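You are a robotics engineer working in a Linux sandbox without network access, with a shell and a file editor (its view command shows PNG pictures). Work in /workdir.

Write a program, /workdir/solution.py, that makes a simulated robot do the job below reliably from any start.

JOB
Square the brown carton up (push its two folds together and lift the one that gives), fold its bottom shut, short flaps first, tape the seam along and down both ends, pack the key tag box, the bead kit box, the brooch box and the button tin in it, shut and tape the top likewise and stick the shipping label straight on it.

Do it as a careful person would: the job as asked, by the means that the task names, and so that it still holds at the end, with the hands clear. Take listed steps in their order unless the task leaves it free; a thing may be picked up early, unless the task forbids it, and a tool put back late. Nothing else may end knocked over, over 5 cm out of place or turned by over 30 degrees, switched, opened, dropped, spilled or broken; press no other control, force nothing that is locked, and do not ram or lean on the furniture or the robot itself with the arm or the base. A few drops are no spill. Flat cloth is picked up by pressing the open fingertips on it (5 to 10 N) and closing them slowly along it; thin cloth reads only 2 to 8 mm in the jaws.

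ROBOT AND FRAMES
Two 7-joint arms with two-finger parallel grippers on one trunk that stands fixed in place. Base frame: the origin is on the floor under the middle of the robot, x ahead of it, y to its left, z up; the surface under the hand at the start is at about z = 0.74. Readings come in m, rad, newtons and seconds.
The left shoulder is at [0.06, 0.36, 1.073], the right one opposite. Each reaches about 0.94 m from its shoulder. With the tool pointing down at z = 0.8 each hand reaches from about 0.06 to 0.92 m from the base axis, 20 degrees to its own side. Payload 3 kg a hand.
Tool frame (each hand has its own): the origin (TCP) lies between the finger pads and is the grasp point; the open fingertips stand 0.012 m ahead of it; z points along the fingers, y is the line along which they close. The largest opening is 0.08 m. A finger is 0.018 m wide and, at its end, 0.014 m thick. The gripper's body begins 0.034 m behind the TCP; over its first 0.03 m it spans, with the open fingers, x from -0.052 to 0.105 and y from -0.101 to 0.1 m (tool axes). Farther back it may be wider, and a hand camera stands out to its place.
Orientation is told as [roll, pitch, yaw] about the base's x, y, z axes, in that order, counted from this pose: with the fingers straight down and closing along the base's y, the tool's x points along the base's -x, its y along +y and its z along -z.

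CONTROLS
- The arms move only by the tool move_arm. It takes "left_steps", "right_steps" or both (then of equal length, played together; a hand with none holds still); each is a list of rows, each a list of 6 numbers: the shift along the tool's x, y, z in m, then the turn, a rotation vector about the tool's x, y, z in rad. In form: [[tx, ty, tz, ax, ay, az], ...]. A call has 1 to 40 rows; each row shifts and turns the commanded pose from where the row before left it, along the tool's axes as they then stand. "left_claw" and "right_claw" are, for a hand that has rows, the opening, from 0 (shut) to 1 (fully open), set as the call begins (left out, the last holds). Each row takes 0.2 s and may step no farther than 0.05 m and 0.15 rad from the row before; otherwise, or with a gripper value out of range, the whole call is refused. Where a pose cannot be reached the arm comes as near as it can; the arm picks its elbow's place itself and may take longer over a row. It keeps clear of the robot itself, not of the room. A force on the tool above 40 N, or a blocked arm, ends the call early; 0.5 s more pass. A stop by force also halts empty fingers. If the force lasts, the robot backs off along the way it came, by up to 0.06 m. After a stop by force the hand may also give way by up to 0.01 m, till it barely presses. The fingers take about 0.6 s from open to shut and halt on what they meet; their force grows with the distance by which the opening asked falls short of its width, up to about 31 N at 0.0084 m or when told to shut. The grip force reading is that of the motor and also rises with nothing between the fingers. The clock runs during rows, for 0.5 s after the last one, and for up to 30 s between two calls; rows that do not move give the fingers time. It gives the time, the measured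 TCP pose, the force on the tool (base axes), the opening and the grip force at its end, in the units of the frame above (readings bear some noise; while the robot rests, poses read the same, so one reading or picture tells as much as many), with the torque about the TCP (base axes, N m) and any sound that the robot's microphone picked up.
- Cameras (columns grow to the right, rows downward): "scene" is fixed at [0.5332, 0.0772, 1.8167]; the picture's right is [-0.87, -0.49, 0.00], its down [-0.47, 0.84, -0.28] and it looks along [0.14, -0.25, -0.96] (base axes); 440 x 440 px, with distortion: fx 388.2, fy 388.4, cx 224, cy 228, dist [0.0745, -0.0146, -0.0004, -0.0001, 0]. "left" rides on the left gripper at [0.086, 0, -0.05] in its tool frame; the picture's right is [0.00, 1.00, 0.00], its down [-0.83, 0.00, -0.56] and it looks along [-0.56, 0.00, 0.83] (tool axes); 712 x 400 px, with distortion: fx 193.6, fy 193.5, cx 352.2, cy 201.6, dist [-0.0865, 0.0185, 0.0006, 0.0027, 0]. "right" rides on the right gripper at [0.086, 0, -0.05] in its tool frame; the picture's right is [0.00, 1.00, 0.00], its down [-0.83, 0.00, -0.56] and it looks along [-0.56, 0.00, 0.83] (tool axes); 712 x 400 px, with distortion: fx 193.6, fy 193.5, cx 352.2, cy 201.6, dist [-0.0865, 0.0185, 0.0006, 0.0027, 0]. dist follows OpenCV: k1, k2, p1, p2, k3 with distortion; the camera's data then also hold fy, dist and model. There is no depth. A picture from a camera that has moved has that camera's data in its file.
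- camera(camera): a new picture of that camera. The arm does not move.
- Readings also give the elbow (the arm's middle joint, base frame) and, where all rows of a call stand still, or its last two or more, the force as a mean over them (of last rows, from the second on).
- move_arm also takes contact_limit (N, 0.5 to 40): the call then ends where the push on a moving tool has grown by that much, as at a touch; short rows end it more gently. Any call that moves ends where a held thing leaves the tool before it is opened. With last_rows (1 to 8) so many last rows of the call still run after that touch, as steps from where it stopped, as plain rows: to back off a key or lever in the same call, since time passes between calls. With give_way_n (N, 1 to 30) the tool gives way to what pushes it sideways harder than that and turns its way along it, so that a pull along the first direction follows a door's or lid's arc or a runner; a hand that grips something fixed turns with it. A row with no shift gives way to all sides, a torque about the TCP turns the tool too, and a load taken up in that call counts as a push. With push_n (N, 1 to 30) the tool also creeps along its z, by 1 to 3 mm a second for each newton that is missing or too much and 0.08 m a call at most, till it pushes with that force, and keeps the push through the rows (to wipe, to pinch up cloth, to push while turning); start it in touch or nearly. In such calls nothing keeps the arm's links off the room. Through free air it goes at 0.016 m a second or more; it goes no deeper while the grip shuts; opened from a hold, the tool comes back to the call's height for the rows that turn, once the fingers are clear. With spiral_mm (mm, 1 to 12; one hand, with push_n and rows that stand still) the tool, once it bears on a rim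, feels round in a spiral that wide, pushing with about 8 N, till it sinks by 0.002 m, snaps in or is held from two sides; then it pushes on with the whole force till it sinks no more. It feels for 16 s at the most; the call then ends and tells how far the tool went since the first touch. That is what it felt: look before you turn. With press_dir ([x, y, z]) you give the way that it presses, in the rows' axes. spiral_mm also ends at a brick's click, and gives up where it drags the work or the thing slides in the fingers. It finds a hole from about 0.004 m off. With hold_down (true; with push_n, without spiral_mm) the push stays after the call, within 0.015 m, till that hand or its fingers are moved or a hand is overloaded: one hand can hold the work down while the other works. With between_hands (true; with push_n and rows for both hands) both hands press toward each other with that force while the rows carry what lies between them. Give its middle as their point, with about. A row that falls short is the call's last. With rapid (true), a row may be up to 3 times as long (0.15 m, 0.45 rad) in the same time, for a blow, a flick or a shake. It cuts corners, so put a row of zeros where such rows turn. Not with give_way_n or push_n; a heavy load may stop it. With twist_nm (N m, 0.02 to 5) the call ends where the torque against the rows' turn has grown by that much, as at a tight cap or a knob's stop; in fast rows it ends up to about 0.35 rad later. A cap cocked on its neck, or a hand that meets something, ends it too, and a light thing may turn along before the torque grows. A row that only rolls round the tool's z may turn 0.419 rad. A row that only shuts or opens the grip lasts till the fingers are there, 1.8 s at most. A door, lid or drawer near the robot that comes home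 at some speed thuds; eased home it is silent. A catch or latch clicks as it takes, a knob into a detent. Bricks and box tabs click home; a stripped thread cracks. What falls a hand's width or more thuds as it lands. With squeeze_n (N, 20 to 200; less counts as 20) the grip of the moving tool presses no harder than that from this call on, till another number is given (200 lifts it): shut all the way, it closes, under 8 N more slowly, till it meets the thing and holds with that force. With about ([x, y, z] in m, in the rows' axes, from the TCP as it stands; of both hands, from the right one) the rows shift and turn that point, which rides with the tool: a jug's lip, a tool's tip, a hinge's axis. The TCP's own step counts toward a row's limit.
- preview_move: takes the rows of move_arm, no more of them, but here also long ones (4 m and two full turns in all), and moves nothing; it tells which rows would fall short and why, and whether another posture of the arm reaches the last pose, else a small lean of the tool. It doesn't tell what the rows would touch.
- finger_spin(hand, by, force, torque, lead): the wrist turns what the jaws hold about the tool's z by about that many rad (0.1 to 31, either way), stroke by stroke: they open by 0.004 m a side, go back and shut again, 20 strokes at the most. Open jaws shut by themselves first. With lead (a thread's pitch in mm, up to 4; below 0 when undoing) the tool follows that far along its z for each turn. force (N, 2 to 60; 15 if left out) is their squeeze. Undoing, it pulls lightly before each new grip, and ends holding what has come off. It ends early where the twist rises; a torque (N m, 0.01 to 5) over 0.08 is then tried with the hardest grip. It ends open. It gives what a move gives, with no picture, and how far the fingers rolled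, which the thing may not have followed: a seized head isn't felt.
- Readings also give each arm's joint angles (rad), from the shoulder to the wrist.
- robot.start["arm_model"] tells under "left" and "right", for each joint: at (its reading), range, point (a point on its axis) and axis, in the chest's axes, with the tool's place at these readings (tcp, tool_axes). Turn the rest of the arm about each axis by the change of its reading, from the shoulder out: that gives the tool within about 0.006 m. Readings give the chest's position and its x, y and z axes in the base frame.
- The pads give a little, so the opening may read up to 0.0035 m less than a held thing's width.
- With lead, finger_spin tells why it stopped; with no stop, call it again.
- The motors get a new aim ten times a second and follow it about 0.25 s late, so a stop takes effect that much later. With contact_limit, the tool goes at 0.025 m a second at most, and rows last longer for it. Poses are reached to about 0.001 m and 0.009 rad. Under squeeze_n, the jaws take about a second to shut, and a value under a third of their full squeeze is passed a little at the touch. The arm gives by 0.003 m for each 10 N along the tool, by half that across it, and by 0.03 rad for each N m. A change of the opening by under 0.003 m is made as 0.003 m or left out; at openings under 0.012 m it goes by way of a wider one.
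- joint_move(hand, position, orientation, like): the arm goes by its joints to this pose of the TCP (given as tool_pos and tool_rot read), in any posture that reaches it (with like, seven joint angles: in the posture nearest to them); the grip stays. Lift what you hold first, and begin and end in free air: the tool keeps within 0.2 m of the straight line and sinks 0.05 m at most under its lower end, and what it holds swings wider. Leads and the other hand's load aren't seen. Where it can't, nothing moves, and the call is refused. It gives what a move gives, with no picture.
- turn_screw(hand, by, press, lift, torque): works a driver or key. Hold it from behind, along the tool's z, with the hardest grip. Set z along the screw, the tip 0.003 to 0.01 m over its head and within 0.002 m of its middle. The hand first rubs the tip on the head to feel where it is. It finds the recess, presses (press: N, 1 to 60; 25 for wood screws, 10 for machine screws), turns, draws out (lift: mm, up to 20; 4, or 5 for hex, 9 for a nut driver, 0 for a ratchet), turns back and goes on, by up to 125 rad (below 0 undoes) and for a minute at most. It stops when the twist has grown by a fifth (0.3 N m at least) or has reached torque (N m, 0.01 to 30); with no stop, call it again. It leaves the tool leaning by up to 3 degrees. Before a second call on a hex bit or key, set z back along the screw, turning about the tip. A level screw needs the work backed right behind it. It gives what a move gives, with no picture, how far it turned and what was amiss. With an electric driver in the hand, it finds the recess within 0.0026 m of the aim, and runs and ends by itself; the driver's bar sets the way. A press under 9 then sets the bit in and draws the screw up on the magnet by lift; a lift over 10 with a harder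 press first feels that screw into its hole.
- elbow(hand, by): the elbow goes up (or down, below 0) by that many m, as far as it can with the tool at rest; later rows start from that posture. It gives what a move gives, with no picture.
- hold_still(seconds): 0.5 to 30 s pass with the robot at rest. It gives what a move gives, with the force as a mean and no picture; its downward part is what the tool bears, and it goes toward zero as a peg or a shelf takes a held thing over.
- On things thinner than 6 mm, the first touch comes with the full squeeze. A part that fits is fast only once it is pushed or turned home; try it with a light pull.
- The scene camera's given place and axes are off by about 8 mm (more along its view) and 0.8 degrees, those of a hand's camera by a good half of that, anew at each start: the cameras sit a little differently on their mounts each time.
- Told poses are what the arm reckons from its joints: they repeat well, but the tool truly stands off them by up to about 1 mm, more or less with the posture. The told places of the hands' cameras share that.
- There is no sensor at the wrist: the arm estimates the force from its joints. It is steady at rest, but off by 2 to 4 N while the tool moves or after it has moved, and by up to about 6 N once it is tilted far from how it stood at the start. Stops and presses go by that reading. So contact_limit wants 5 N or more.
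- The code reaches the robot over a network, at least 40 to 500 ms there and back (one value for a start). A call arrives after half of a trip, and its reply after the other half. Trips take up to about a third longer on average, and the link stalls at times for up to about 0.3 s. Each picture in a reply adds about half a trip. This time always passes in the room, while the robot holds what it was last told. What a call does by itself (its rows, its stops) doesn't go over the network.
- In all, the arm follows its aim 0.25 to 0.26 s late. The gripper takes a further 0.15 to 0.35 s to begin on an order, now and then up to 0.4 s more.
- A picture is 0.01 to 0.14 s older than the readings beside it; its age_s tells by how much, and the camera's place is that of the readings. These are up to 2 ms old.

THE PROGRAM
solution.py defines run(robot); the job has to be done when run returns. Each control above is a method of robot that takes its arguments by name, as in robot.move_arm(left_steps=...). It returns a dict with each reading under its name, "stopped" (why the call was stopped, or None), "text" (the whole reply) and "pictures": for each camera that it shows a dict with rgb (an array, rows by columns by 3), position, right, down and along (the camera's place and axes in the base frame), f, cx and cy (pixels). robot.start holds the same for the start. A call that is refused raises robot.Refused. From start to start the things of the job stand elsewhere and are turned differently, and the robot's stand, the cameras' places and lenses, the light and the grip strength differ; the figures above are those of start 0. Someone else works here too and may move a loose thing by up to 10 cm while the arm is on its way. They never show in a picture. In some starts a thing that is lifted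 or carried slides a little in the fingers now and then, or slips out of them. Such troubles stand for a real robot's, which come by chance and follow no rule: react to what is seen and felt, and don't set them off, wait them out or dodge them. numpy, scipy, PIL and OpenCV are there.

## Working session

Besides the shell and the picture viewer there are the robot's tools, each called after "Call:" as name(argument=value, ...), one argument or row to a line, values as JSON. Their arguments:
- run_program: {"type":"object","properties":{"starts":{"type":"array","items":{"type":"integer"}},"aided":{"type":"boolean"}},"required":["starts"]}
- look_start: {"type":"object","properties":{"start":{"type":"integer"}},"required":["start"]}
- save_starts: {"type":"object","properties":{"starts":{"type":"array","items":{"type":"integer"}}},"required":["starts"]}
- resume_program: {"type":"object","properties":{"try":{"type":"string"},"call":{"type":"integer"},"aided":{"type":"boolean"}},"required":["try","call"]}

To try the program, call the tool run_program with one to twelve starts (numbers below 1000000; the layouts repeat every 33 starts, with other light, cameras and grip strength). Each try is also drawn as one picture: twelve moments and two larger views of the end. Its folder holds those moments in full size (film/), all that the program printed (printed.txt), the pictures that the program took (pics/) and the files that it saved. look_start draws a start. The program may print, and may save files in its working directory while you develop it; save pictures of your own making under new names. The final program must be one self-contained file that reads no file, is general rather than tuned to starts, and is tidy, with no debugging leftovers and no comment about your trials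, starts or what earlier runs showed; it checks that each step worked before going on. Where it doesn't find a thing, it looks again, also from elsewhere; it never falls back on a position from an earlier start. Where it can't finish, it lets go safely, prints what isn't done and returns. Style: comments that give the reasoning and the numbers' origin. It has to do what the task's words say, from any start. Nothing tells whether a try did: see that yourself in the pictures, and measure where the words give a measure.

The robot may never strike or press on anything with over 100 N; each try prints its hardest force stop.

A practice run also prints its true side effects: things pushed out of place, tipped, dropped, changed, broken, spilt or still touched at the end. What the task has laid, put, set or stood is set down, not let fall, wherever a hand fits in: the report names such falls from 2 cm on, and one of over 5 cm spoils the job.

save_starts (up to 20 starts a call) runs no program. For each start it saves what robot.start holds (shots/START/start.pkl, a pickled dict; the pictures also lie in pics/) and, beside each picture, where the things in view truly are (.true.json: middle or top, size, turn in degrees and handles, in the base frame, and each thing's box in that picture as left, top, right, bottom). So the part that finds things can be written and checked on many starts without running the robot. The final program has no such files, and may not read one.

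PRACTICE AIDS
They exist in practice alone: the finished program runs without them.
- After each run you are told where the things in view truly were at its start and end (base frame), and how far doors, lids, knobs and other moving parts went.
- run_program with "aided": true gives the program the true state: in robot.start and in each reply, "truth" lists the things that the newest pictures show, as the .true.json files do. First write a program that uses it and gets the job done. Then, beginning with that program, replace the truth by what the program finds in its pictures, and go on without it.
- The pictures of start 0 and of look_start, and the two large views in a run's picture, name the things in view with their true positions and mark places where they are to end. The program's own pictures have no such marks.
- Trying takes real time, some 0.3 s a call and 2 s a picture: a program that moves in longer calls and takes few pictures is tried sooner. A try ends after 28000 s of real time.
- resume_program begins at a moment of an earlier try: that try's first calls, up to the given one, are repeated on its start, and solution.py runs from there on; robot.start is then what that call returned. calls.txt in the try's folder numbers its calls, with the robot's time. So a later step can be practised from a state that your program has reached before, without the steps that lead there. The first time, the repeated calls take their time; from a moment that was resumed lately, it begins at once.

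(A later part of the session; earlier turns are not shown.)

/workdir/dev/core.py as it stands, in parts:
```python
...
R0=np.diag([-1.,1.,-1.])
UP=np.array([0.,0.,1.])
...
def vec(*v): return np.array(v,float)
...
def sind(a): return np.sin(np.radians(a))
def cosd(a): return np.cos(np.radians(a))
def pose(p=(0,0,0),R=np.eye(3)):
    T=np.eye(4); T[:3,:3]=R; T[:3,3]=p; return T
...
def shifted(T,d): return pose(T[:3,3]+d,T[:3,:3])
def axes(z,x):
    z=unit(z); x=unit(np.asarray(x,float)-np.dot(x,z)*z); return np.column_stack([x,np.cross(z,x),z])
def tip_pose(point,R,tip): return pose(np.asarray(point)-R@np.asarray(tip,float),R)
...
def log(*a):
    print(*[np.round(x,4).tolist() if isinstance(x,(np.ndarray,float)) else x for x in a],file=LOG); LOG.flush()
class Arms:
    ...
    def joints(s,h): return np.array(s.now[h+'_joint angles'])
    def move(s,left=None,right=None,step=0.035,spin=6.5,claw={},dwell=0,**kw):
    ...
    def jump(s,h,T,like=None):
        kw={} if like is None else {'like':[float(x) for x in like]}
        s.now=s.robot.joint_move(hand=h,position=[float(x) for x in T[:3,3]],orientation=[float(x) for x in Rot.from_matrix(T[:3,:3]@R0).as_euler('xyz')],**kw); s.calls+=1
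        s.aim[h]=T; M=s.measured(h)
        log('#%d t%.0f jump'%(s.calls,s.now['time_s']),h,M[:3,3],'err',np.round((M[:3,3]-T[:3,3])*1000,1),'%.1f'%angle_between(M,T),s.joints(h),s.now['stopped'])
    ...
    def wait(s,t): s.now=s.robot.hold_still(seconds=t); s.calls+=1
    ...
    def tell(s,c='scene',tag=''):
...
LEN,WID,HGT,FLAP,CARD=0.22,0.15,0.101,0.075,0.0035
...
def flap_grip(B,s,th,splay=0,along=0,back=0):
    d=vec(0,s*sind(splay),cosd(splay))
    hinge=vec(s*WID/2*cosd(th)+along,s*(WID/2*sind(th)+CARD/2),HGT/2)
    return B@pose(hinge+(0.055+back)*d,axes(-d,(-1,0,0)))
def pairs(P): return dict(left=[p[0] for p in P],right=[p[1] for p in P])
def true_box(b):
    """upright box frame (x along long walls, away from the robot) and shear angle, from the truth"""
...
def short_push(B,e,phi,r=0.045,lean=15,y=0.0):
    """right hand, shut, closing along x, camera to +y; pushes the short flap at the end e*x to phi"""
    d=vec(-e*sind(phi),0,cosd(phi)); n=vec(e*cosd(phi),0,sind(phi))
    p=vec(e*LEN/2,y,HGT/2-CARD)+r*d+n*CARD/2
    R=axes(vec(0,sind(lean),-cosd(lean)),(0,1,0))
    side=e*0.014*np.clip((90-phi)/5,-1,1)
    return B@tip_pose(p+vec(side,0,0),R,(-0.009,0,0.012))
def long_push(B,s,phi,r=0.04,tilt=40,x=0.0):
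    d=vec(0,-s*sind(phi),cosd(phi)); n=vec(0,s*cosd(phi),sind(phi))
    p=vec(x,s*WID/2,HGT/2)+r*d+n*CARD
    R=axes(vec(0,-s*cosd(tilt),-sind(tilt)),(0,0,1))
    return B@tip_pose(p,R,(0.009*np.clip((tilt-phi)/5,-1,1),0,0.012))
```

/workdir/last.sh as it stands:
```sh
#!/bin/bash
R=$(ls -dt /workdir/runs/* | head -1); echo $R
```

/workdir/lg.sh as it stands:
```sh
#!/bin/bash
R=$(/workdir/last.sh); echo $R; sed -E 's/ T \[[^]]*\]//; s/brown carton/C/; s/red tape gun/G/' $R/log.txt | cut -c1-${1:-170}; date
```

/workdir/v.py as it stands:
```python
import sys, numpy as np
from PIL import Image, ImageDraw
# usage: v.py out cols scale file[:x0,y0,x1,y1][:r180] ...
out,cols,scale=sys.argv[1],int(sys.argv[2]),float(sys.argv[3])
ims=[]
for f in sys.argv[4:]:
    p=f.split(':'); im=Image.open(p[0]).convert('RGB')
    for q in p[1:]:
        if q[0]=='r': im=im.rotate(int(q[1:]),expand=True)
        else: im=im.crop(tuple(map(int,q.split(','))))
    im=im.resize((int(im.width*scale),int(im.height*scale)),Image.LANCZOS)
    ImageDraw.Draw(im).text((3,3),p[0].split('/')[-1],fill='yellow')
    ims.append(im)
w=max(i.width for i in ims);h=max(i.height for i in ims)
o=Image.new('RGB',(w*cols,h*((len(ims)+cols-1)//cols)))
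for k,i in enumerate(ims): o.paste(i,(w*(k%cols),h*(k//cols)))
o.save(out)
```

```bash
cd /workdir && ./lg.sh
```

```text
/workdir/runs/025_start4
#1 t222 R [0.6866, -0.1937, 1.0785] err [-1.6, 1.4, -4.0] 0.5 F [0.5, 1.2, -0.4] w 0.0 19.9
#2 t226 jump right [0.689, -0.1947, 1.082] err [0.8, 0.4, -0.5] 0.2 [0.089, 0.274, 0.117, 1.703, 0.251, 1.121, 1.672] None
  TRUTH#3  babo=-28 bawa=97 C [0.62, -0.091, 0.867] yaw 180.0 tilt 90 frbo=-35 frto=0 lebo=42 leto=0 lewa=83 ribo=78 riwa=83
[0.6105, -0.1675, 0.867] [0.9996, -0.0273, -0.0] 84.3554
#4 t227 R [0.6925, -0.1642, 1.0145] err [0.3, -0.1, 0.1] 0.2 F [0.0, 0.5, -0.5] w 0.0 19.5
#5 t232 R [0.6802, -0.1666, 0.9143] err [3.1, -2.9, 13.4] 1.3 F [-2.3, -5.3, 23.8] w 0.0 20.0
  TRUTH#6  babo=-28 bato=-1 bawa=93 C [0.615, -0.087, 0.869] yaw 174.0 tilt 90 frbo=-34 frto=0 lebo=116 leto=0 lewa=87 ribo=78
#7 t235 R [0.6767, -0.1637, 1.0317] err [-0.4, 0.0, 0.8] 0.1 F [0.4, 0.7, -0.7] w 0.0 19.4
  TRUTH#8  babo=-28 bawa=95 C [0.616, -0.092, 0.87] yaw 178.0 tilt 89 frbo=-35 frto=1 lebo=59 leto=0 lewa=85 ribo=78 riwa=85
[0.145, 0.298, 0.115, 1.803, 0.262, 0.983, 1.716]
#9 t236 R [0.5286, -0.1593, 1.0148] err [-0.5, 0.4, 0.4] 0.3 F [0.0, 0.2, 0.0] w 0.0 19.4
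#10 t242 R [0.5453, -0.16, 0.9029] err [1.1, 0.1, 2.0] 0.1 F [1.8, -0.4, 3.7] w 0.0 19.3
  TRUTH#11  babo=-28 bato=-1 bawa=93 C [0.62, -0.091, 0.866] yaw 179.0 tilt 90 frbo=-35 frto=1 lebo=59 ribo=133 rito=1 riwa=87
#12 t244 R [0.5438, -0.1601, 1.0317] err [-0.4, 0.0, 0.8] 0.1 F [-1.8, 0.9, -0.8] w 0.0 19.8
  TRUTH#13  babo=-28 bawa=96 C [0.619, -0.091, 0.867] yaw 180.0 tilt 90 frbo=-34 frto=1 lebo=59 leto=0 lewa=84 ribo=79 riwa=84
[0.18, -0.066, 0.15, 2.283, 0.339, 0.86, 1.716]
[0.6115, -0.1675, 0.867] [0.9996, -0.0273, -0.0] 85.8689
#14 t247 L [0.6212, -0.0601, 0.961] err [2.5, 0.9, 0.0] 0.9 F [-2.3, -0.7, 0.6] w 0.0602 0.1
#15 t248 L [0.621, -0.0139, 1.027] err [1.5, 1.1, 0.6] 1.1 F [-1.4, -1.5, 2.1] w 0.0602 0.1
#16 t252 L [0.615, 0.0247, 1.0574] err [0.2, 0.7, 0.1] 1.0 F [-2.7, -1.8, 2.3] w 0.0799 0.1
#16 t252 R [0.609, -0.3595, 1.0588] err [0.8, -0.5, 1.5] 0.1 F [-0.7, 1.1, 0.6] w 0.0799 0.1
[0.639, 0.227, -0.274, 1.958, 1.155, 0.972, 1.236] [-0.101, 0.136, -0.164, 2.025, 0.885, 1.37, 0.963]
#17 t253 L [0.6164, 0.0052, 0.9578] err [1.6, 1.2, 0.5] 0.9 F [-2.4, -1.3, 2.6] w 0.0799 0.1
#17 t253 R [0.6083, -0.339, 0.9589] err [0.1, -0.0, 1.6] 0.1 F [-1.0, 0.3, 0.1] w 0.0799 0.2
  TRUTH#18  babo=-28 bato=-1 bawa=96 C [0.619, -0.091, 0.866] yaw 180.0 tilt 90 frbo=-28 frto=1 lebo=59 lewa=84 ribo=79 riwa=84
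#19 t256 L [0.6155, -0.073, 0.9683] err [1.5, 1.1, -0.0] 1.0 F [-2.6, 0.7, 1.0] w 0.0799 0.1
#19 t256 R [0.6094, -0.2612, 0.969] err [0.4, -0.3, 0.7] 0.1 F [-0.9, 0.5, -0.4] w 0.0799 0.1
  TRUTH#20  babo=-20 bato=-1 bawa=95 C [0.693, -0.094, 0.91] yaw 175.0 tilt 90 frbo=-20 frto=1 lebo=59 ribo=79 rito=1 riwa=85
#21 t258 L [0.6166, -0.1197, 0.9698] err [3.9, 2.3, -0.1] 1.5 F [-2.9, 2.1, 3.9] w 0.0799 0.1
#21 t258 R [0.611, -0.214, 0.9706] err [0.7, -1.0, 0.7] 0.2 F [-0.6, -1.1, -0.8] w 0.0799 0.4
  TRUTH#22  babo=-27 bato=-1 bawa=151 C [0.791, -0.099, 0.89] yaw -174.0 tilt 100 frbo=-29 frto=0 lebo=28 lewa=29 ribo=27 rito=1 riwa=29
#23 t260 L [0.6172, -0.1245, 0.9433] err [4.6, 3.4, 0.8] 1.4 F [-1.3, 3.3, 4.2] w 0.0799 0.0
#23 t260 R [0.6103, -0.2089, 0.9428] err [-0.1, -1.8, 0.3] 0.1 F [-2.5, -3.0, 0.3] w 0.0799 0.3
  TRUTH#24  babo=-26 bato=-1 bawa=157 C [0.802, -0.098, 0.88] yaw -171.0 tilt 102 frbo=-28 frto=0 lebo=25 lewa=23 ribo=23 rito=1 riwa=23
#25 t261 L [0.6175, -0.1259, 0.9368] err [5.0, 3.2, 1.2] 1.4 F [-1.1, 2.5, 4.5] w 0.0799 0.0
#25 t261 R [0.6112, -0.2076, 0.9354] err [0.7, -1.7, -0.2] 0.1 F [-2.0, -2.8, -0.3] w 0.0799 0.5
  TRUTH#26  babo=-23 bato=-1 bawa=159 C [0.804, -0.098, 0.877] yaw -170.0 tilt 102 frbo=-28 frto=0 lebo=24 lewa=21 ribo=22 rito=1 riwa=21
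#27 t262 L [0.6177, -0.127, 0.9337] err [5.2, 2.3, 1.6] 1.3 F [-2.3, 2.4, 4.8] w 0.0799 0.1
#27 t262 R [0.6111, -0.2073, 0.9319] err [0.6, -1.6, -0.2] 0.1 F [-1.3, -2.1, -0.9] w 0.0799 0.1
  TRUTH#28  babo=-22 bato=-1 bawa=159 C [0.805, -0.098, 0.876] yaw -170.0 tilt 102 frbo=-28 frto=-0 lebo=24 lewa=21 ribo=21 rito=1 riwa=21
#29 t264 L [0.6149, -0.0782, 1.0317] err [2.4, 1.1, -0.4] 0.8 F [-3.0, -2.6, 1.6] w 0.0799 0.0
#29 t264 R [0.6112, -0.2564, 1.0328] err [0.7, -0.7, 0.7] 0.1 F [-1.1, 0.2, -0.7] w 0.0799 0.0
  TRUTH#30  babo=-24 bato=0 bawa=125 C [0.733, -0.07, 0.866] yaw -177.0 tilt 90 frbo=-27 lebo=41 lewa=55 ribo=39 rito=1 riwa=55
  TRUTH#31  babo=-24 bato=0 bawa=125 C [0.733, -0.07, 0.866] yaw -177.0 tilt 90 frbo=-27 lebo=41 lewa=55 ribo=39 rito=1 riwa=55
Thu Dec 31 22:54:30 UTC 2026
```

```bash
cd /workdir && ls runs/025_start4/film runs/025_start4/pics; python3 -c "
from PIL import Image
import glob
print(Image.open(sorted(glob.glob('runs/025_start4/film/*'))[0]).size)"
```

```text
runs/025_start4/film:
00_210s.png
01_222s.png
02_233s.png
03_235s.png
04_242s.png
05_244s.png
06_256s.png
07_258s.png
08_260s.png
09_261s.png
10_264s.png
11_264s.png

runs/025_start4/pics:
182_scene.json
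182_scene.png
185_scene.json
185_scene.png
187_scene.json
187_scene.png
190_scene.json
190_scene.png
192_scene.json
192_scene.png
197_scene.json
197_scene.png
199_scene.json
199_scene.png
201_scene.json
201_scene.png
203_scene.json
203_scene.png
205_scene.json
205_scene.png
207_scene.json
207_scene.png
209_scene.json
209_scene.png
210_right.json
210_right.png
(640, 400)
```

View /workdir/runs/025_start4/film.png

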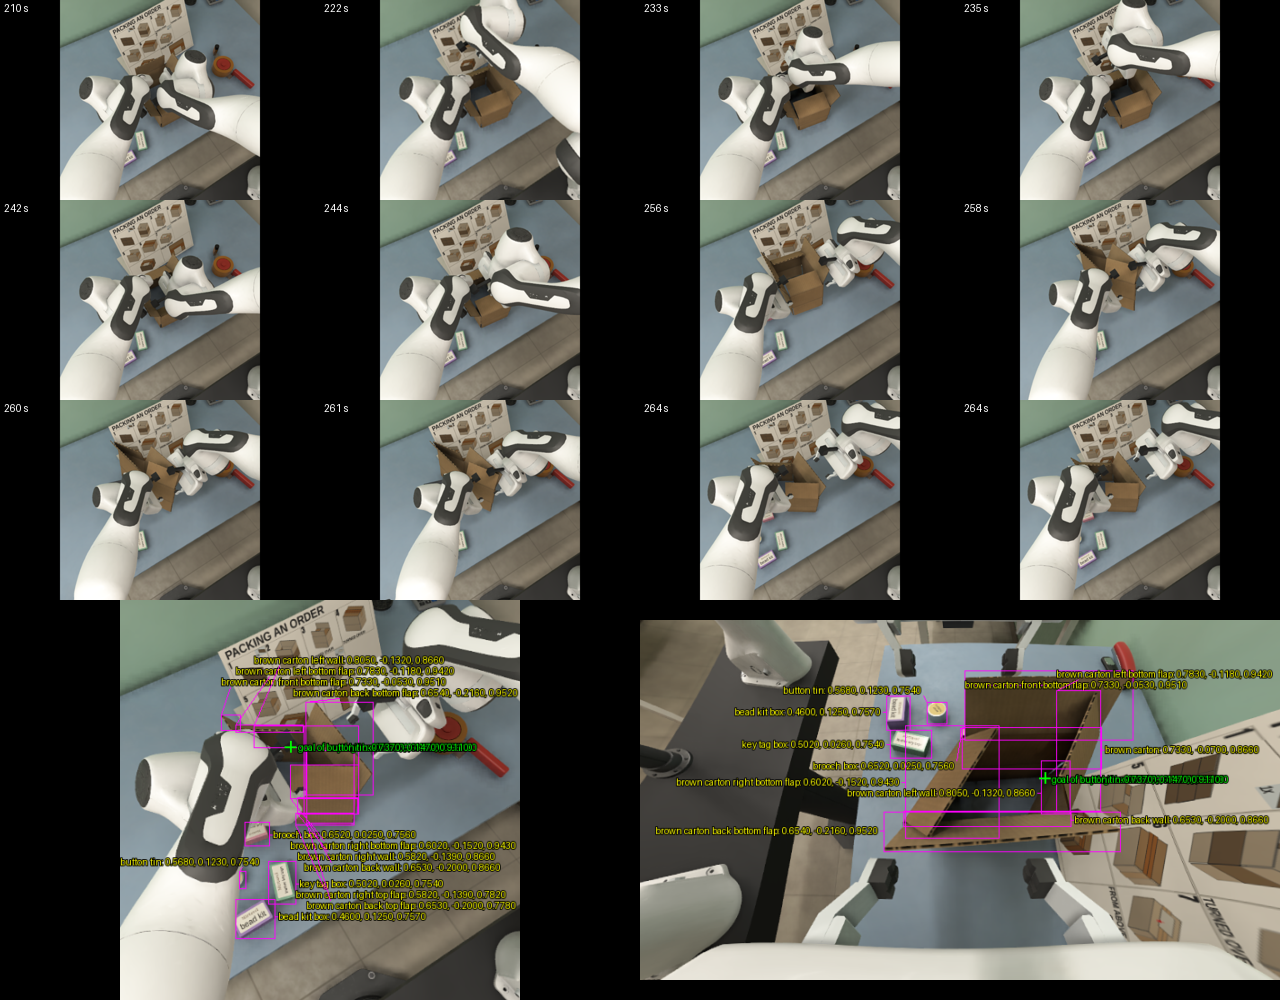

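```bash
cd /workdir && ls tmp | head -60; python3 v.py tmp/o.png 2 2.6 shots/4/pics/000_scene.png:60,0,330,200 shots/1/pics/000_scene.png:60,0,330,200 runs/025_start4/pics/210_right.png:442,150,712,400 shots/20/pics/000_scene.png:60,0,330,200 2>&1 | tail -1; ls shots/4/pics
```

```text
a.png
b.png
log.txt
m.png
m2.png
000_left.json
000_left.png
000_left.true.json
000_right.json
000_right.png
000_right.true.json
000_scene.json
000_scene.png
000_scene.true.json
```

View /workdir/tmp/o.png

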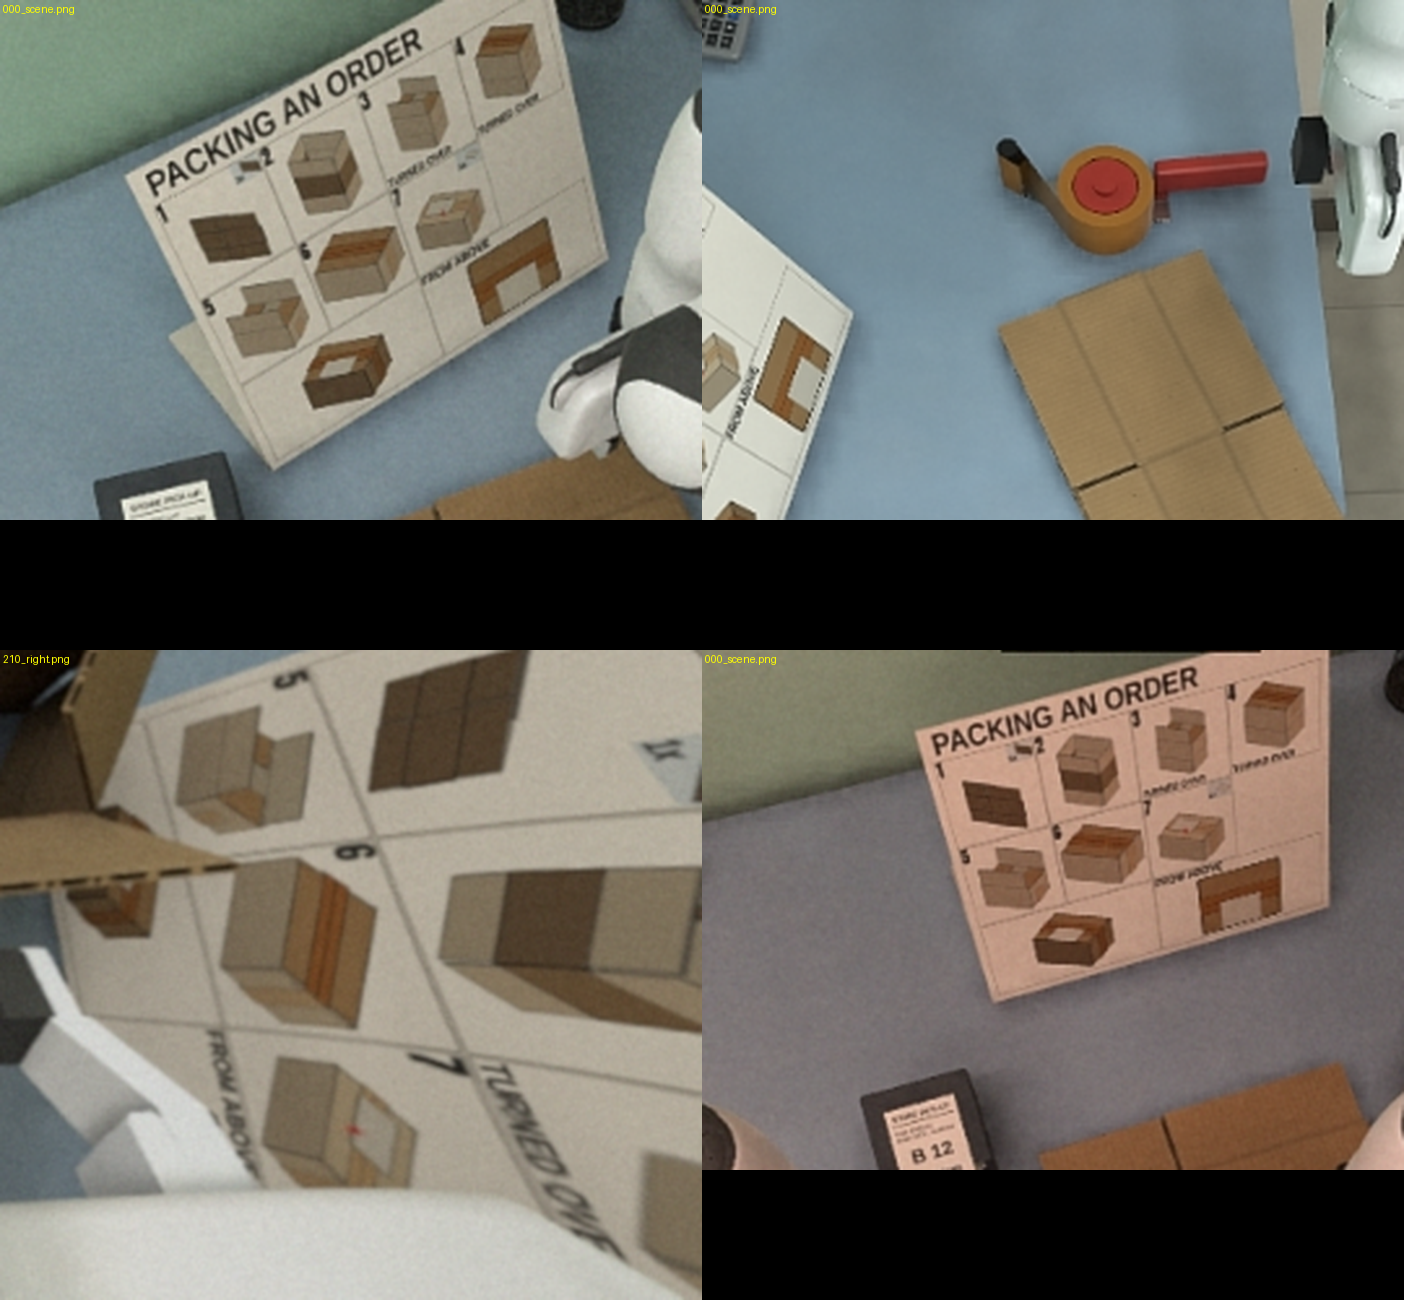

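```bash
cd /workdir && cat >> dev/core.py <<'E'
def edge_push(B,e,phi,press=0.004,lean=20,y=0.008):
    """fingertip on the top edge of the short flap"""
    d=vec(-e*sind(phi),0,cosd(phi)); n=vec(e*cosd(phi),0,sind(phi))
    p=vec(e*(LEN/2+CARD/2),y,HGT/2-CARD)+(FLAP+0.001-press)*d+n*CARD/2*min(1,phi/10)
    R=axes(vec(0,sind(lean),-cosd(lean)),(0,1,0))
    return B@tip_pose(p,R,(-0.009,0,0.012))
def fix_posture(b,h):
    q=b.joints(h)
    if abs(q[0])>1.6 or abs(q[2])>1.6:
        q[0]-=np.pi*np.sign(q[0]); q[2]-=np.pi*np.sign(q[2]); q[1]=-q[1]
        b.jump(h,b.aim[h],like=q)
E
cat > dev/e16.py <<'E'
def run(robot):
    b=Arms(robot)
    B=pose((0.62,-0.17,0.866),np.eye(3))
    def both(sp,back=0): return flap_grip(B,1,90,sp,back=back),flap_grip(B,-1,90,sp,back=back)
    b.move(**pairs([both(22)]),step=0.01)
    b.move(**pairs([both(22)]),claw={'left':0.04,'right':0.04},dwell=4)
    b.move(**pairs([both(22,0.08)]))
    b.move(left=pose((0.5,0.2,1.1),R0),right=shifted(b.aim['right'],vec(0,-0.05,0.05))); b.tell()
    B,th=true_box(b); log(B[:3,3],B[:3,0],th)
    for e in (1,-1):
        b.move(right=shifted(edge_push(B,e,0),UP*0.05),claw={'right':0}); fix_posture(b,'right'); log(b.joints('right'))
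        b.move(right=edge_push(B,e,0),step=0.01); b.tell()
        for seg in (range(5,31,5),range(35,61,5)):
            b.move(right=[edge_push(B,e,a) for a in seg],step=0.01); b.tell()
        b.move(right=[short_push(B,e,a,r=np.interp(a,(65,90,135),(0.06,0.045,0.036)),lean=20,y=0.008) for a in range(65,91,5)],step=0.01); b.tell()
        b.move(right=[short_push(B,e,a,r=np.interp(a,(65,90,135),(0.06,0.045,0.036)),lean=20,y=0.008) for a in range(95,136,5)],step=0.01); b.tell()
        b.move(right=shifted(b.aim['right'],UP*0.13),step=0.015); b.tell()
        B,th=true_box(b); log(B[:3,3],B[:3,0],th)
    def lp(a,s): return long_push(B,s,a,r=np.interp(a,(0,90),(0.055,0.04)),tilt=60)
    P=[lp(-15,s) for s in (1,-1)]
    b.move(left=shifted(P[0],vec(0,0.04,0.08)),right=shifted(P[1],vec(0,-0.04,0.08)),claw={'left':0.08,'right':0.08})
    log(b.joints('left'),b.joints('right'))
    b.move(left=shifted(P[0],vec(0,0.02,0.0)),right=shifted(P[1],vec(0,-0.02,0.0))); b.tell()
    for seg in (range(-15,1,5),range(5,21,5),range(25,46,5),range(50,81,5),(85,90),(95,)):
        b.move(**pairs([[lp(a,s) for s in (1,-1)] for a in seg]),step=0.012); b.tell()
    b.move(left=shifted(b.aim['left'],vec(0,0.05,0.1)),right=shifted(b.aim['right'],vec(0,-0.05,0.1)),step=0.015); b.tell()
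    b.tell('right')
E
cat dev/core.py dev/e16.py > solution.py
```

```text
(no output)
```

Call:
resume_program(
  try="020_start4",
  call=89,
  aided=true,
)

```text
start 4: the program crashed; ended at 164 s after 39 calls; force stops 1, the hardest at 46 N; side effects: order carton back bottom is still touched; order carton front bottom is still touched; picture: runs/026_start4/film.png
truly, at the start (base frame, m): brown carton middle [0.578, -0.154, 0.742], turned -99.0 degrees; key tag box middle [0.502, 0.026, 0.754], turned -16.0 degrees; brown carton inside top [0.533, -0.147, 0.818], turned -99.0 degrees; bead kit box middle [0.46, 0.125, 0.757], turned -90.0 degrees; brooch box middle [0.652, 0.025, 0.756], turned 80.0 degrees; button tin middle [0.568, 0.123, 0.754], turned 123.0 degrees; shipping label middle [0.746, 0.017, 0.815], turned -105.0 degrees; brown carton back wall middle [0.554, -0.302, 0.751], turned to 178.0 degrees (shut 90.0, open 0.0); brown carton back top flap middle [0.642, -0.316, 0.751], turned to 0.0 degrees (shut 90.0, open 0.0); brown carton back bottom flap middle [0.467, -0.288, 0.751], turned to 0.0 degrees (shut 90.0, open 0.0); brown carton front top flap middle [0.665, -0.168, 0.742], turned to 0.0 degrees (shut 90.0, open 0.0); brown carton left wall middle [0.583, -0.119, 0.748], turned to 2.0 degrees (shut 90.0, open 0.0); brown carton front bottom flap middle [0.49, -0.14, 0.742], turned to 0.0 degrees (shut 90.0, open 0.0); brown carton left top flap middle [0.667, -0.132, 0.748], turned to 0.0 degrees (shut 90.0, open 0.0); label feeder middle [0.771, 0.01, 0.777], turned -105.0 degrees; red tape gun middle [0.596, -0.574, 0.769], turned 10.0 degrees
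truly, at the end (base frame, m): brown carton middle [0.614, -0.094, 0.867], turned -180.0 degrees; key tag box middle [0.502, 0.026, 0.754], turned -16.0 degrees; brown carton inside top [0.614, -0.171, 0.911], turned -180.0 degrees; brooch box middle [0.652, 0.025, 0.756], turned 80.0 degrees; button tin middle [0.568, 0.123, 0.754], turned 123.0 degrees; shipping label middle [0.746, 0.017, 0.815], turned -105.0 degrees; brown carton back bottom flap middle [0.615, -0.244, 0.955], turned to 4.8 degrees (shut 90.0, open 0.0); brown carton front bottom flap middle [0.614, -0.097, 0.955], turned to 4.9 degrees (shut 90.0, open 0.0); brown carton back wall middle [0.615, -0.248, 0.866], turned to 90.1 degrees (shut 90.0, open 0.0); brown carton left bottom flap middle [0.694, -0.171, 0.934], turned to 58.1 degrees (shut 90.0, open 0.0); brown carton right bottom flap middle [0.535, -0.171, 0.934], turned to 57.8 degrees (shut 90.0, open 0.0); brown carton left wall middle [0.726, -0.17, 0.867], turned to 89.9 degrees (shut 90.0, open 0.0); brown carton right wall middle [0.502, -0.171, 0.867], turned to 89.9 degrees (shut 90.0, open 0.0); brown carton front top flap middle [0.614, -0.094, 0.778], turned to 0.7 degrees (shut 90.0, open 0.0); brown carton back top flap middle [0.615, -0.247, 0.778], turned to 1.0 degrees (shut 90.0, open 0.0); brown carton left top flap middle [0.726, -0.17, 0.782], turned to 0.1 degrees (shut 90.0, open 0.0)
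truly, parts that move: brown carton back wall turns from 90 (shut) to 0 (open) degrees: 178 at the start, 89.5 to 178 on the way, 90.1 at the end; brown carton back top flap turns from 90 (shut) to 0 (open) degrees: 0 at the start, 0 to 1.2 on the way, 1 at the end; brown carton back bottom flap turns from 90 (shut) to 0 (open) degrees: 0 at the start, -28.6 to 5 on the way, 4.8 at the end; brown carton front top flap turns from 90 (shut) to 0 (open) degrees: 0 at the start, 0 to 2.3 on the way, 0.7 at the end; brown carton left wall turns from 90 (shut) to 0 (open) degrees: 2 at the start, 2 to 90.5 on the way, 89.9 at the end; brown carton front bottom flap turns from 90 (shut) to 0 (open) degrees: 0 at the start, -29.5 to 5 on the way, 4.9 at the end; brown carton left top flap turns from 90 (shut) to 0 (open) degrees: 0 at the start, 0 to 0.1 on the way, 0.1 at the end; brown carton left bottom flap turns from 90 (shut) to 0 (open) degrees: 0 at the start, 0 to 112.9 on the way, 58.1 at the end
Traceback (most recent call last):
  File "solution.py", line 169, in run
    b.move(**pairs([[lp(a,s) for s in (1,-1)] for a in seg]),step=0.012); b.tell()
    ~~~~~~^^^^^^^^^^^^^^^^^^^^^^^^^^^^^^^^^^^^^^^^^^^^^^^^^^^^^^^^^^^^^^
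  File "solution.py", line 78, in move
    if s.strict and s.now['stopped'] and 'contact_limit' not in kw: raise RuntimeError('stopped')
                                                                    ^^^^^^^^^^^^^^^^^^^^^^^^^^^^^
RuntimeError: stopped
```

```bash
cd /workdir && ./lg.sh
```

```text
/workdir/runs/026_start4
#1 t119 L [0.6207, -0.0723, 0.9674] err [0.7, 0.3, -0.1] 0.2 F [0.0, -4.2, 0.4] w 0.0034 24.8
#1 t119 R [0.6195, -0.2669, 0.967] err [-0.5, 0.5, -0.5] 0.5 F [-1.6, 5.1, 0.9] w 0.0034 25.3
#2 t122 L [0.6212, -0.0718, 0.967] err [1.2, 0.8, -0.5] 0.2 F [-0.5, -0.8, 0.6] w 0.0405 0.0
#2 t122 R [0.6197, -0.2668, 0.9671] err [-0.3, 0.6, -0.4] 0.3 F [-0.7, 1.5, -0.8] w 0.0405 0.1
#3 t123 L [0.6211, -0.0415, 1.0403] err [1.1, 1.2, -1.4] 0.2 F [-0.6, -1.8, -0.3] w 0.0405 0.0
#3 t123 R [0.6196, -0.2986, 1.0416] err [-0.4, -1.3, -0.1] 0.6 F [-0.2, -0.1, -1.1] w 0.0405 0.0
#4 t125 L [0.5014, 0.2023, 1.0979] err [1.4, 2.3, -2.1] 0.3 F [-0.4, -0.5, -1.0] w 0.0405 0.0
#4 t125 R [0.62, -0.3495, 1.0906] err [0.0, -2.2, -1.1] 0.6 F [-1.1, 0.9, -1.1] w 0.0405 0.1
  TRUTH#5  babo=-13 bato=1 bawa=92 C [0.621, -0.094, 0.866] yaw -179.0 tilt 90 frbo=-14 lebo=0 lewa=88 ribo=1 rito=1 riwa=88
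[0.62, -0.1705, 0.866] [1.0, -0.0, -0.0] 89.2335
#6 t128 R [0.7318, -0.1604, 1.0496] err [0.0, -2.3, 0.2] 0.6 F [-1.2, -1.0, 0.4] w 0.0 18.0
[-0.26, 0.517, 0.585, 1.546, 0.079, 1.063, 1.794]
#7 t130 R [0.7324, -0.1602, 1.0037] err [0.7, -2.1, 4.3] 0.6 F [-1.4, 0.3, 7.1] w 0.0 17.2
  TRUTH#8  babo=-13 bawa=92 C [0.622, -0.093, 0.867] yaw -179.0 tilt 90 frbo=-14 frto=1 lebo=0 leto=0 lewa=88 ribo=1 riwa=88
#9 t132 R [0.6979, -0.1595, 0.9959] err [0.6, -1.4, 5.3] 0.6 F [-0.9, 0.5, 10.2] w 0.0 17.8
  TRUTH#10  babo=-13 bawa=92 C [0.621, -0.094, 0.866] yaw -179.0 tilt 90 frbo=-14 frto=1 lebo=27 leto=0 lewa=88 ribo=1 riwa=88
#11 t133 R [0.6701, -0.1589, 0.9666] err [-0.2, -0.8, 1.7] 0.6 F [-2.4, 0.9, 3.7] w 0.0 17.3
  TRUTH#12  babo=-13 bawa=93 C [0.625, -0.096, 0.869] yaw -178.0 tilt 90 frbo=-14 frto=1 lebo=62 leto=0 lewa=87 ribo=1 riwa=87
#13 t136 R [0.6846, -0.159, 0.9302] err [-0.4, -0.9, 1.1] 0.5 F [-1.0, 0.7, 2.0] w 0.0 17.3
  TRUTH#14  babo=-13 bawa=93 C [0.645, -0.096, 0.882] yaw -178.0 tilt 90 frbo=-14 frto=1 lebo=97 leto=0 lewa=87 ribo=1 riwa=87
#15 t138 R [0.6886, -0.1592, 0.9035] err [-0.7, -1.1, 0.4] 0.4 F [-2.5, 1.3, 2.1] w 0.0 17.4
  TRUTH#16  babo=-13 bawa=93 C [0.653, -0.096, 0.866] yaw -179.0 tilt 90 frbo=-14 frto=1 lebo=113 leto=-0 lewa=87 ribo=1 riwa=87
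#17 t141 R [0.6898, -0.1607, 1.0332] err [0.5, -2.6, 0.1] 0.5 F [-1.1, 0.1, -0.4] w 0.0 17.7
  TRUTH#18  babo=-13 bawa=93 C [0.656, -0.097, 0.866] yaw -179.0 tilt 90 frbo=-14 frto=1 lebo=58 leto=-0 lewa=87 ribo=1 riwa=87
[0.6545, -0.174, 0.866] [1.0, -0.0, -0.0] 88.858
#19 t143 R [0.5427, -0.1633, 1.0503] err [-0.1, -1.7, 0.9] 0.6 F [-1.3, 0.5, 1.0] w 0.0 17.8
[-0.377, -0.124, 0.661, 2.272, 0.529, 0.93, 1.546]
#20 t144 R [0.5437, -0.1629, 1.0037] err [0.9, -1.3, 4.3] 0.5 F [-0.9, -0.1, 11.2] w 0.0 17.4
  TRUTH#21  babo=-13 bawa=93 C [0.656, -0.097, 0.866] yaw -179.0 tilt 90 frbo=-14 frto=1 lebo=58 lewa=87 ribo=2 rito=1 riwa=87
#22 t146 R [0.5785, -0.1632, 0.9948] err [1.3, -1.6, 4.2] 0.4 F [-0.1, -1.5, 8.6] w 0.0 16.9
  TRUTH#23  babo=-13 bawa=93 C [0.656, -0.096, 0.866] yaw -179.0 tilt 90 frbo=-14 frto=2 lebo=58 lewa=87 ribo=29 rito=1 riwa=87
#24 t148 R [0.6047, -0.1634, 0.9672] err [0.5, -1.8, 2.3] 0.5 F [1.9, -1.3, 4.6] w 0.0 18.1
  TRUTH#25  babo=-13 bawa=93 C [0.654, -0.095, 0.868] yaw -179.0 tilt 90 frbo=-14 frto=2 lebo=58 lewa=87 ribo=61 rito=1 riwa=87
#26 t150 R [0.589, -0.1624, 0.9301] err [-0.5, -0.8, 1.0] 0.4 F [-1.6, 1.2, 2.5] w 0.0 17.8
  TRUTH#27  babo=-13 bawa=93 C [0.628, -0.094, 0.866] yaw -178.0 tilt 90 frbo=-14 frto=1 lebo=58 lewa=87 ribo=90 rito=1 riwa=87
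#28 t153 R [0.5853, -0.1624, 0.9045] err [0.1, -0.8, 1.4] 0.5 F [1.3, 1.1, 3.3] w 0.0 17.2
  TRUTH#29  babo=-13 bato=1 bawa=93 C [0.629, -0.094, 0.866] yaw -178.0 tilt 90 frbo=-14 frto=1 lebo=78 ribo=114 rito=1 riwa=87
#30 t155 R [0.585, -0.1636, 1.0336] err [-0.2, -2.0, 0.5] 0.5 F [-0.8, 1.2, -0.2] w 0.0 17.7
  TRUTH#31  babo=-13 bawa=93 C [0.624, -0.093, 0.866] yaw -178.0 tilt 90 frbo=-14 frto=1 lebo=58 lewa=87 ribo=58 rito=1 riwa=87
[0.6225, -0.17, 0.866] [1.0, 0.0091, -0.0] 88.3251
#32 t159 L [0.6219, -0.0223, 1.0544] err [0.4, 1.3, -0.2] 0.3 F [-0.5, -0.1, 1.1] w 0.0799 0.0
#32 t159 R [0.6227, -0.3185, 1.0534] err [-0.8, -2.1, -1.2] 0.5 F [0.0, 0.9, 0.3] w 0.0799 0.2
[0.82, 0.316, -0.342, 1.798, 0.737, 0.904, 1.658] [-0.562, 0.108, 0.503, 2.033, 0.538, 1.115, 1.239]
#33 t160 L [0.6226, -0.0416, 0.9749] err [1.1, 2.0, 0.3] 0.4 F [-1.6, -1.3, 1.1] w 0.0799 0.1
#33 t160 R [0.6229, -0.2981, 0.9741] err [-0.6, -1.7, -0.5] 0.5 F [-0.8, 1.1, -0.2] w 0.0799 0.0
  TRUTH#34  babo=-13 bato=1 bawa=93 C [0.624, -0.093, 0.866] yaw -178.0 tilt 90 frbo=-14 frto=1 lebo=58 lewa=87 ribo=58 riwa=87
#35 t162 L [0.6233, -0.075, 0.9771] err [1.6, 2.7, -0.3] 0.3 F [-2.0, 3.2, -0.3] w 0.0799 0.0
#35 t162 R [0.6236, -0.2653, 0.9768] err [0.3, -3.0, -0.6] 0.4 F [-1.0, -4.7, -0.2] w 0.0799 0.1
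  TRUTH#36  babo=-3 bato=1 bawa=95 C [0.626, -0.094, 0.867] yaw -180.0 tilt 90 frbo=-3 frto=1 lebo=58 leto=0 lewa=85 ribo=58 riwa=85
#37 t163 L [0.6272, -0.0824, 0.9732] err [5.4, 13.2, 1.1] 0.5 F [-2.4, 24.1, 3.7] w 0.0799 0.1
#37 t163 R [0.625, -0.2579, 0.9741] err [1.8, -13.5, 2.0] 0.4 F [-1.3, -23.4, 2.1] w 0.0799 0.0
  TRUTH#38  babo=5 bato=1 bawa=90 C [0.614, -0.093, 0.866] yaw -180.0 tilt 90 frbo=5 frto=1 lebo=58 leto=0 lewa=90 ribo=58 riwa=90
#39 t164 L [0.6309, -0.0823, 0.9679] err [8.9, 30.0, 9.4] 0.9 F [-0.6, 2.4, 0.4] w 0.0799 0.0
#39 t164 R [0.627, -0.259, 0.9702] err [4.0, -31.3, 11.7] 0.6 F [-0.2, -2.3, -1.1] w 0.0799 0.1
   >> stopped in row 4 (left hand): the force on the tool passed its limit at 46 N (the readings are from after the stop); the commanded pose is now the measured one
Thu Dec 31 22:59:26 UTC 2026
```

```bash
cd /workdir && cat > dev/e17.py <<'E'
def run(robot):
    b=Arms(robot); b.tell()
    B,th=true_box(b); log(B[:3,3],B[:3,0],th)
    def sp(e,a): return short_push(B,e,a,r=0.036,lean=20,y=0.008)
    for e,holds in ((-1,(0,0,10,30)),(1,(30,))):
        for hold in holds:
            b.move(right=shifted(sp(e,55),UP*0.05)); fix_posture(b,'right')
            b.move(right=[sp(e,a) for a in range(55,141,5)],step=0.01)
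            if hold: b.wait(hold)
            b.tell('scene','held %d'%hold)
            b.move(right=[sp(e,a) for a in range(135,54,-10)],step=0.01)
            b.move(right=shifted(b.aim['right'],UP*0.1)); b.tell('scene','free')
    B,th=true_box(b); log(B[:3,3],B[:3,0],th)
    def lp(a,s): return long_push(B,s,a,r=0.045,tilt=60)
    P=[lp(-15,s) for s in (1,-1)]
    b.move(left=shifted(P[0],vec(0,0.04,0.08)),right=shifted(P[1],vec(0,-0.04,0.08)),claw={'left':0.08,'right':0.08})
    b.move(left=shifted(P[0],vec(0,0.02,0.0)),right=shifted(P[1],vec(0,-0.02,0.0))); b.tell()
    for seg in (range(-15,1,5),range(5,21,5),(25,30),range(35,46,5),range(50,81,5),(85,90),(95,)):
        b.move(**pairs([[lp(a,s) for s in (1,-1)] for a in seg]),step=0.012); b.tell()
    b.move(left=shifted(b.aim['left'],vec(0,0.05,0.1)),right=shifted(b.aim['right'],vec(0,-0.05,0.1)),step=0.015); b.tell()
    b.tell('right')
E
cat dev/core.py dev/e17.py > solution.py
```

```text
(no output)
```

Call:
resume_program(
  try="026_start4",
  call=119,
  aided=true,
)

```text
start 4: the program crashed; ended at 291 s after 46 calls; force stops 1, the hardest at 42 N; side effects: order carton back bottom is still touched; order carton front bottom is still touched; picture: runs/027_start4/film.png
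truly, at the start (base frame, m): brown carton middle [0.578, -0.154, 0.742], turned -99.0 degrees; key tag box middle [0.502, 0.026, 0.754], turned -16.0 degrees; brown carton inside top [0.533, -0.147, 0.818], turned -99.0 degrees; bead kit box middle [0.46, 0.125, 0.757], turned -90.0 degrees; brooch box middle [0.652, 0.025, 0.756], turned 80.0 degrees; button tin middle [0.568, 0.123, 0.754], turned 123.0 degrees; shipping label middle [0.746, 0.017, 0.815], turned -105.0 degrees; brown carton back wall middle [0.554, -0.302, 0.751], turned to 178.0 degrees (shut 90.0, open 0.0); brown carton back top flap middle [0.642, -0.316, 0.751], turned to 0.0 degrees (shut 90.0, open 0.0); brown carton back bottom flap middle [0.467, -0.288, 0.751], turned to 0.0 degrees (shut 90.0, open 0.0); brown carton front top flap middle [0.665, -0.168, 0.742], turned to 0.0 degrees (shut 90.0, open 0.0); brown carton left wall middle [0.583, -0.119, 0.748], turned to 2.0 degrees (shut 90.0, open 0.0); brown carton front bottom flap middle [0.49, -0.14, 0.742], turned to 0.0 degrees (shut 90.0, open 0.0); brown carton left top flap middle [0.667, -0.132, 0.748], turned to 0.0 degrees (shut 90.0, open 0.0); label feeder middle [0.771, 0.01, 0.777], turned -105.0 degrees; red tape gun middle [0.596, -0.574, 0.769], turned 10.0 degrees
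truly, at the end (base frame, m): brown carton middle [0.623, -0.074, 0.866], turned -176.0 degrees; key tag box middle [0.502, 0.026, 0.754], turned -16.0 degrees; brown carton inside top [0.628, -0.151, 0.911], turned -176.0 degrees; bead kit box middle [0.46, 0.125, 0.757], turned -90.0 degrees; brooch box middle [0.652, 0.025, 0.756], turned 80.0 degrees; button tin middle [0.568, 0.123, 0.754], turned 123.0 degrees; shipping label middle [0.746, 0.017, 0.815], turned -105.0 degrees; brown carton back bottom flap middle [0.625, -0.2, 0.943], turned to 48.3 degrees (shut 90.0, open 0.0); brown carton front bottom flap middle [0.625, -0.104, 0.941], turned to 50.4 degrees (shut 90.0, open 0.0); brown carton back wall middle [0.626, -0.228, 0.866], turned to 92.6 degrees (shut 90.0, open 0.0); brown carton left bottom flap middle [0.698, -0.145, 0.913], turned to 89.9 degrees (shut 90.0, open 0.0); brown carton right bottom flap middle [0.551, -0.158, 0.914], turned to 88.7 degrees (shut 90.0, open 0.0); brown carton left wall middle [0.737, -0.144, 0.866], turned to 87.4 degrees (shut 90.0, open 0.0); brown carton right wall middle [0.513, -0.158, 0.866], turned to 87.4 degrees (shut 90.0, open 0.0); brown carton back top flap middle [0.626, -0.228, 0.778], turned to 0.7 degrees (shut 90.0, open 0.0); brown carton front top flap middle [0.623, -0.075, 0.778], turned to 0.8 degrees (shut 90.0, open 0.0)
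truly, parts that move: brown carton back wall turns from 90 (shut) to 0 (open) degrees: 178 at the start, 89.5 to 178 on the way, 92.6 at the end; brown carton back top flap turns from 90 (shut) to 0 (open) degrees: 0 at the start, 0 to 1.4 on the way, 0.7 at the end; brown carton back bottom flap turns from 90 (shut) to 0 (open) degrees: 0 at the start, -28.6 to 48.3 on the way, 48.3 at the end; brown carton front top flap turns from 90 (shut) to 0 (open) degrees: 0 at the start, 0 to 2.3 on the way, 0.8 at the end; brown carton left wall turns from 90 (shut) to 0 (open) degrees: 2 at the start, 2 to 90.5 on the way, 87.4 at the end; brown carton front bottom flap turns from 90 (shut) to 0 (open) degrees: 0 at the start, -29.5 to 50.5 on the way, 50.4 at the end; brown carton left top flap turns from 90 (shut) to 0 (open) degrees: 0 at the start, 0 to 0.1 on the way, 0.1 at the end; brown carton left bottom flap turns from 90 (shut) to 0 (open) degrees: 0 at the start, 0 to 148.4 on the way, 89.9 at the end
Traceback (most recent call last):
  File "solution.py", line 163, in run
    b.move(**pairs([[lp(a,s) for s in (1,-1)] for a in seg]),step=0.012); b.tell()
    ~~~~~~^^^^^^^^^^^^^^^^^^^^^^^^^^^^^^^^^^^^^^^^^^^^^^^^^^^^^^^^^^^^^^
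  File "solution.py", line 78, in move
    if s.strict and s.now['stopped'] and 'contact_limit' not in kw: raise RuntimeError('stopped')
                                                                    ^^^^^^^^^^^^^^^^^^^^^^^^^^^^^
RuntimeError: stopped
```

```bash
cd /workdir && ./lg.sh | grep -v "F \[-\?[0-2]\.[0-9], -\?[0-2]\.[0-9], -\?[0-2]\.[0-9]\]"
```

```text
/workdir/runs/027_start4
  TRUTH#1  babo=-13 bawa=93 C [0.624, -0.093, 0.866] yaw -178.0 tilt 90 frbo=-14 frto=1 lebo=58 lewa=87 ribo=58 rito=1 riwa=87
[0.6225, -0.17, 0.866] [1.0, 0.0091, -0.0] 88.3251
#3 t162 R [0.5508, -0.158, 0.9027] err [-0.1, 0.3, 1.8] 0.3 F [0.0, -1.6, 5.9] w 0.0 18.3
  TRUTH#4 held 0 babo=-13 bato=1 bawa=94 C [0.633, -0.092, 0.875] yaw -177.0 tilt 90 frbo=-14 frto=1 lebo=58 ribo=145 rito=1 riwa=86
  TRUTH#7 free babo=-13 bawa=93 C [0.619, -0.087, 0.866] yaw -175.0 tilt 90 frbo=-14 frto=1 lebo=58 lewa=87 ribo=93 rito=1 riwa=87
#9 t172 R [0.552, -0.158, 0.9026] err [1.1, 0.3, 1.7] 0.2 F [1.2, 0.8, 4.7] w 0.0 17.3
  TRUTH#10 held 0 babo=-13 bato=1 bawa=93 C [0.629, -0.087, 0.869] yaw -175.0 tilt 90 frbo=-14 frto=1 lebo=58 ribo=146 rito=1 riwa=87
  TRUTH#13 free babo=-13 bawa=93 C [0.623, -0.085, 0.866] yaw -174.0 tilt 90 frbo=-14 frto=1 lebo=58 lewa=87 ribo=96 rito=1 riwa=87
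#15 t182 R [0.5515, -0.1579, 0.9027] err [0.6, 0.4, 1.8] 0.3 F [1.0, 0.4, 6.1] w 0.0 17.6
  TRUTH#17 held 10 babo=-13 bato=1 bawa=93 C [0.627, -0.085, 0.867] yaw -174.0 tilt 90 frbo=-14 frto=1 lebo=58 ribo=146 rito=1 riwa=87
  TRUTH#20 free babo=-13 bawa=93 C [0.623, -0.084, 0.866] yaw -174.0 tilt 90 frbo=-14 frto=1 lebo=58 lewa=87 ribo=98 rito=1 riwa=87
#22 t203 R [0.5515, -0.1575, 0.9023] err [0.6, 0.8, 1.4] 0.3 F [0.1, -0.4, 4.6] w 0.0 17.7
  TRUTH#24 held 30 babo=-13 bato=1 bawa=93 C [0.625, -0.082, 0.867] yaw -173.0 tilt 90 frbo=-14 frto=1 lebo=58 ribo=145 rito=1 riwa=87
  TRUTH#27 free babo=-13 bawa=93 C [0.621, -0.081, 0.866] yaw -173.0 tilt 90 frbo=-14 frto=1 lebo=58 lewa=87 ribo=99 rito=1 riwa=87
#29 t245 R [0.6941, -0.1553, 0.9031] err [0.2, 1.7, 2.2] 0.2 F [-0.9, 1.3, 7.6] w 0.0 17.4
  TRUTH#31 held 30 babo=-14 bato=1 bawa=93 C [0.605, -0.08, 0.874] yaw -173.0 tilt 90 frbo=-14 frto=1 lebo=148 leto=0 lewa=87 ribo=90
  TRUTH#34 free babo=-13 bato=1 bawa=93 C [0.618, -0.077, 0.866] yaw -175.0 tilt 90 frbo=-14 lebo=93 leto=0 lewa=87 ribo=90 riwa=87
[0.621, -0.1535, 0.866] [0.998, 0.0635, -0.0] 88.5719
  TRUTH#37  babo=-13 bato=1 bawa=93 C [0.618, -0.077, 0.866] yaw -175.0 tilt 90 frbo=-14 frto=1 lebo=93 lewa=87 ribo=90 riwa=87
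#38 t286 L [0.6153, -0.0595, 0.9678] err [0.2, 1.9, 0.4] 0.3 F [-2.1, 3.9, 1.3] w 0.0799 0.0
#38 t286 R [0.627, -0.2466, 0.9669] err [0.1, -1.0, -0.5] 0.1 F [-0.9, -4.0, 0.3] w 0.0799 0.1
  TRUTH#39  babo=-2 bato=1 bawa=93 C [0.619, -0.076, 0.867] yaw -176.0 tilt 90 frbo=-2 frto=1 lebo=92 leto=0 lewa=87 ribo=90 riwa=87
#40 t287 L [0.6164, -0.0738, 0.9676] err [0.3, 3.2, 1.7] 0.4 F [-1.9, 6.6, 3.2] w 0.0799 0.0
#40 t287 R [0.626, -0.232, 0.9667] err [0.1, -2.0, 0.8] 0.2 F [-0.3, -6.4, 1.8] w 0.0799 0.0
  TRUTH#41  babo=17 bato=1 bawa=93 C [0.619, -0.076, 0.866] yaw -176.0 tilt 90 frbo=17 frto=1 lebo=92 leto=0 lewa=87 ribo=90 riwa=87
#42 t288 L [0.6177, -0.0805, 0.966] err [1.1, 3.8, 2.9] 0.4 F [-1.4, 7.6, 5.4] w 0.0799 0.1
#42 t288 R [0.6264, -0.2252, 0.965] err [1.0, -2.5, 1.9] 0.0 F [-1.3, -6.6, 2.7] w 0.0799 0.0
  TRUTH#43  babo=25 bato=1 bawa=93 C [0.619, -0.076, 0.866] yaw -176.0 tilt 90 frbo=25 frto=1 lebo=90 leto=0 lewa=87 ribo=88 riwa=87
#44 t290 L [0.6184, -0.0908, 0.9594] err [1.2, 3.4, 2.7] 0.4 F [-1.7, 7.2, 5.5] w 0.0799 0.0
#44 t290 R [0.6257, -0.2148, 0.9588] err [0.9, -2.0, 2.1] 0.2 F [1.5, -5.4, 2.7] w 0.0799 0.1
  TRUTH#45  babo=41 bato=1 bawa=93 C [0.619, -0.076, 0.866] yaw -176.0 tilt 90 frbo=40 frto=1 lebo=90 leto=0 lewa=87 ribo=88 riwa=87
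#46 t291 L [0.6253, -0.1015, 0.9583] err [6.2, 22.6, 15.6] 4.5 F [-1.1, 4.2, 3.6] w 0.0799 0.0
#46 t291 R [0.6302, -0.2066, 0.9565] err [7.3, -23.7, 13.8] 5.1 F [-0.1, -4.9, 3.1] w 0.0799 0.1
   >> stopped in row 6 (left hand): the force on the tool passed its limit at 42 N (the readings are from after the stop) (hand on the other arm); the commanded pose is n
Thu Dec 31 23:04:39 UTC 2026
```

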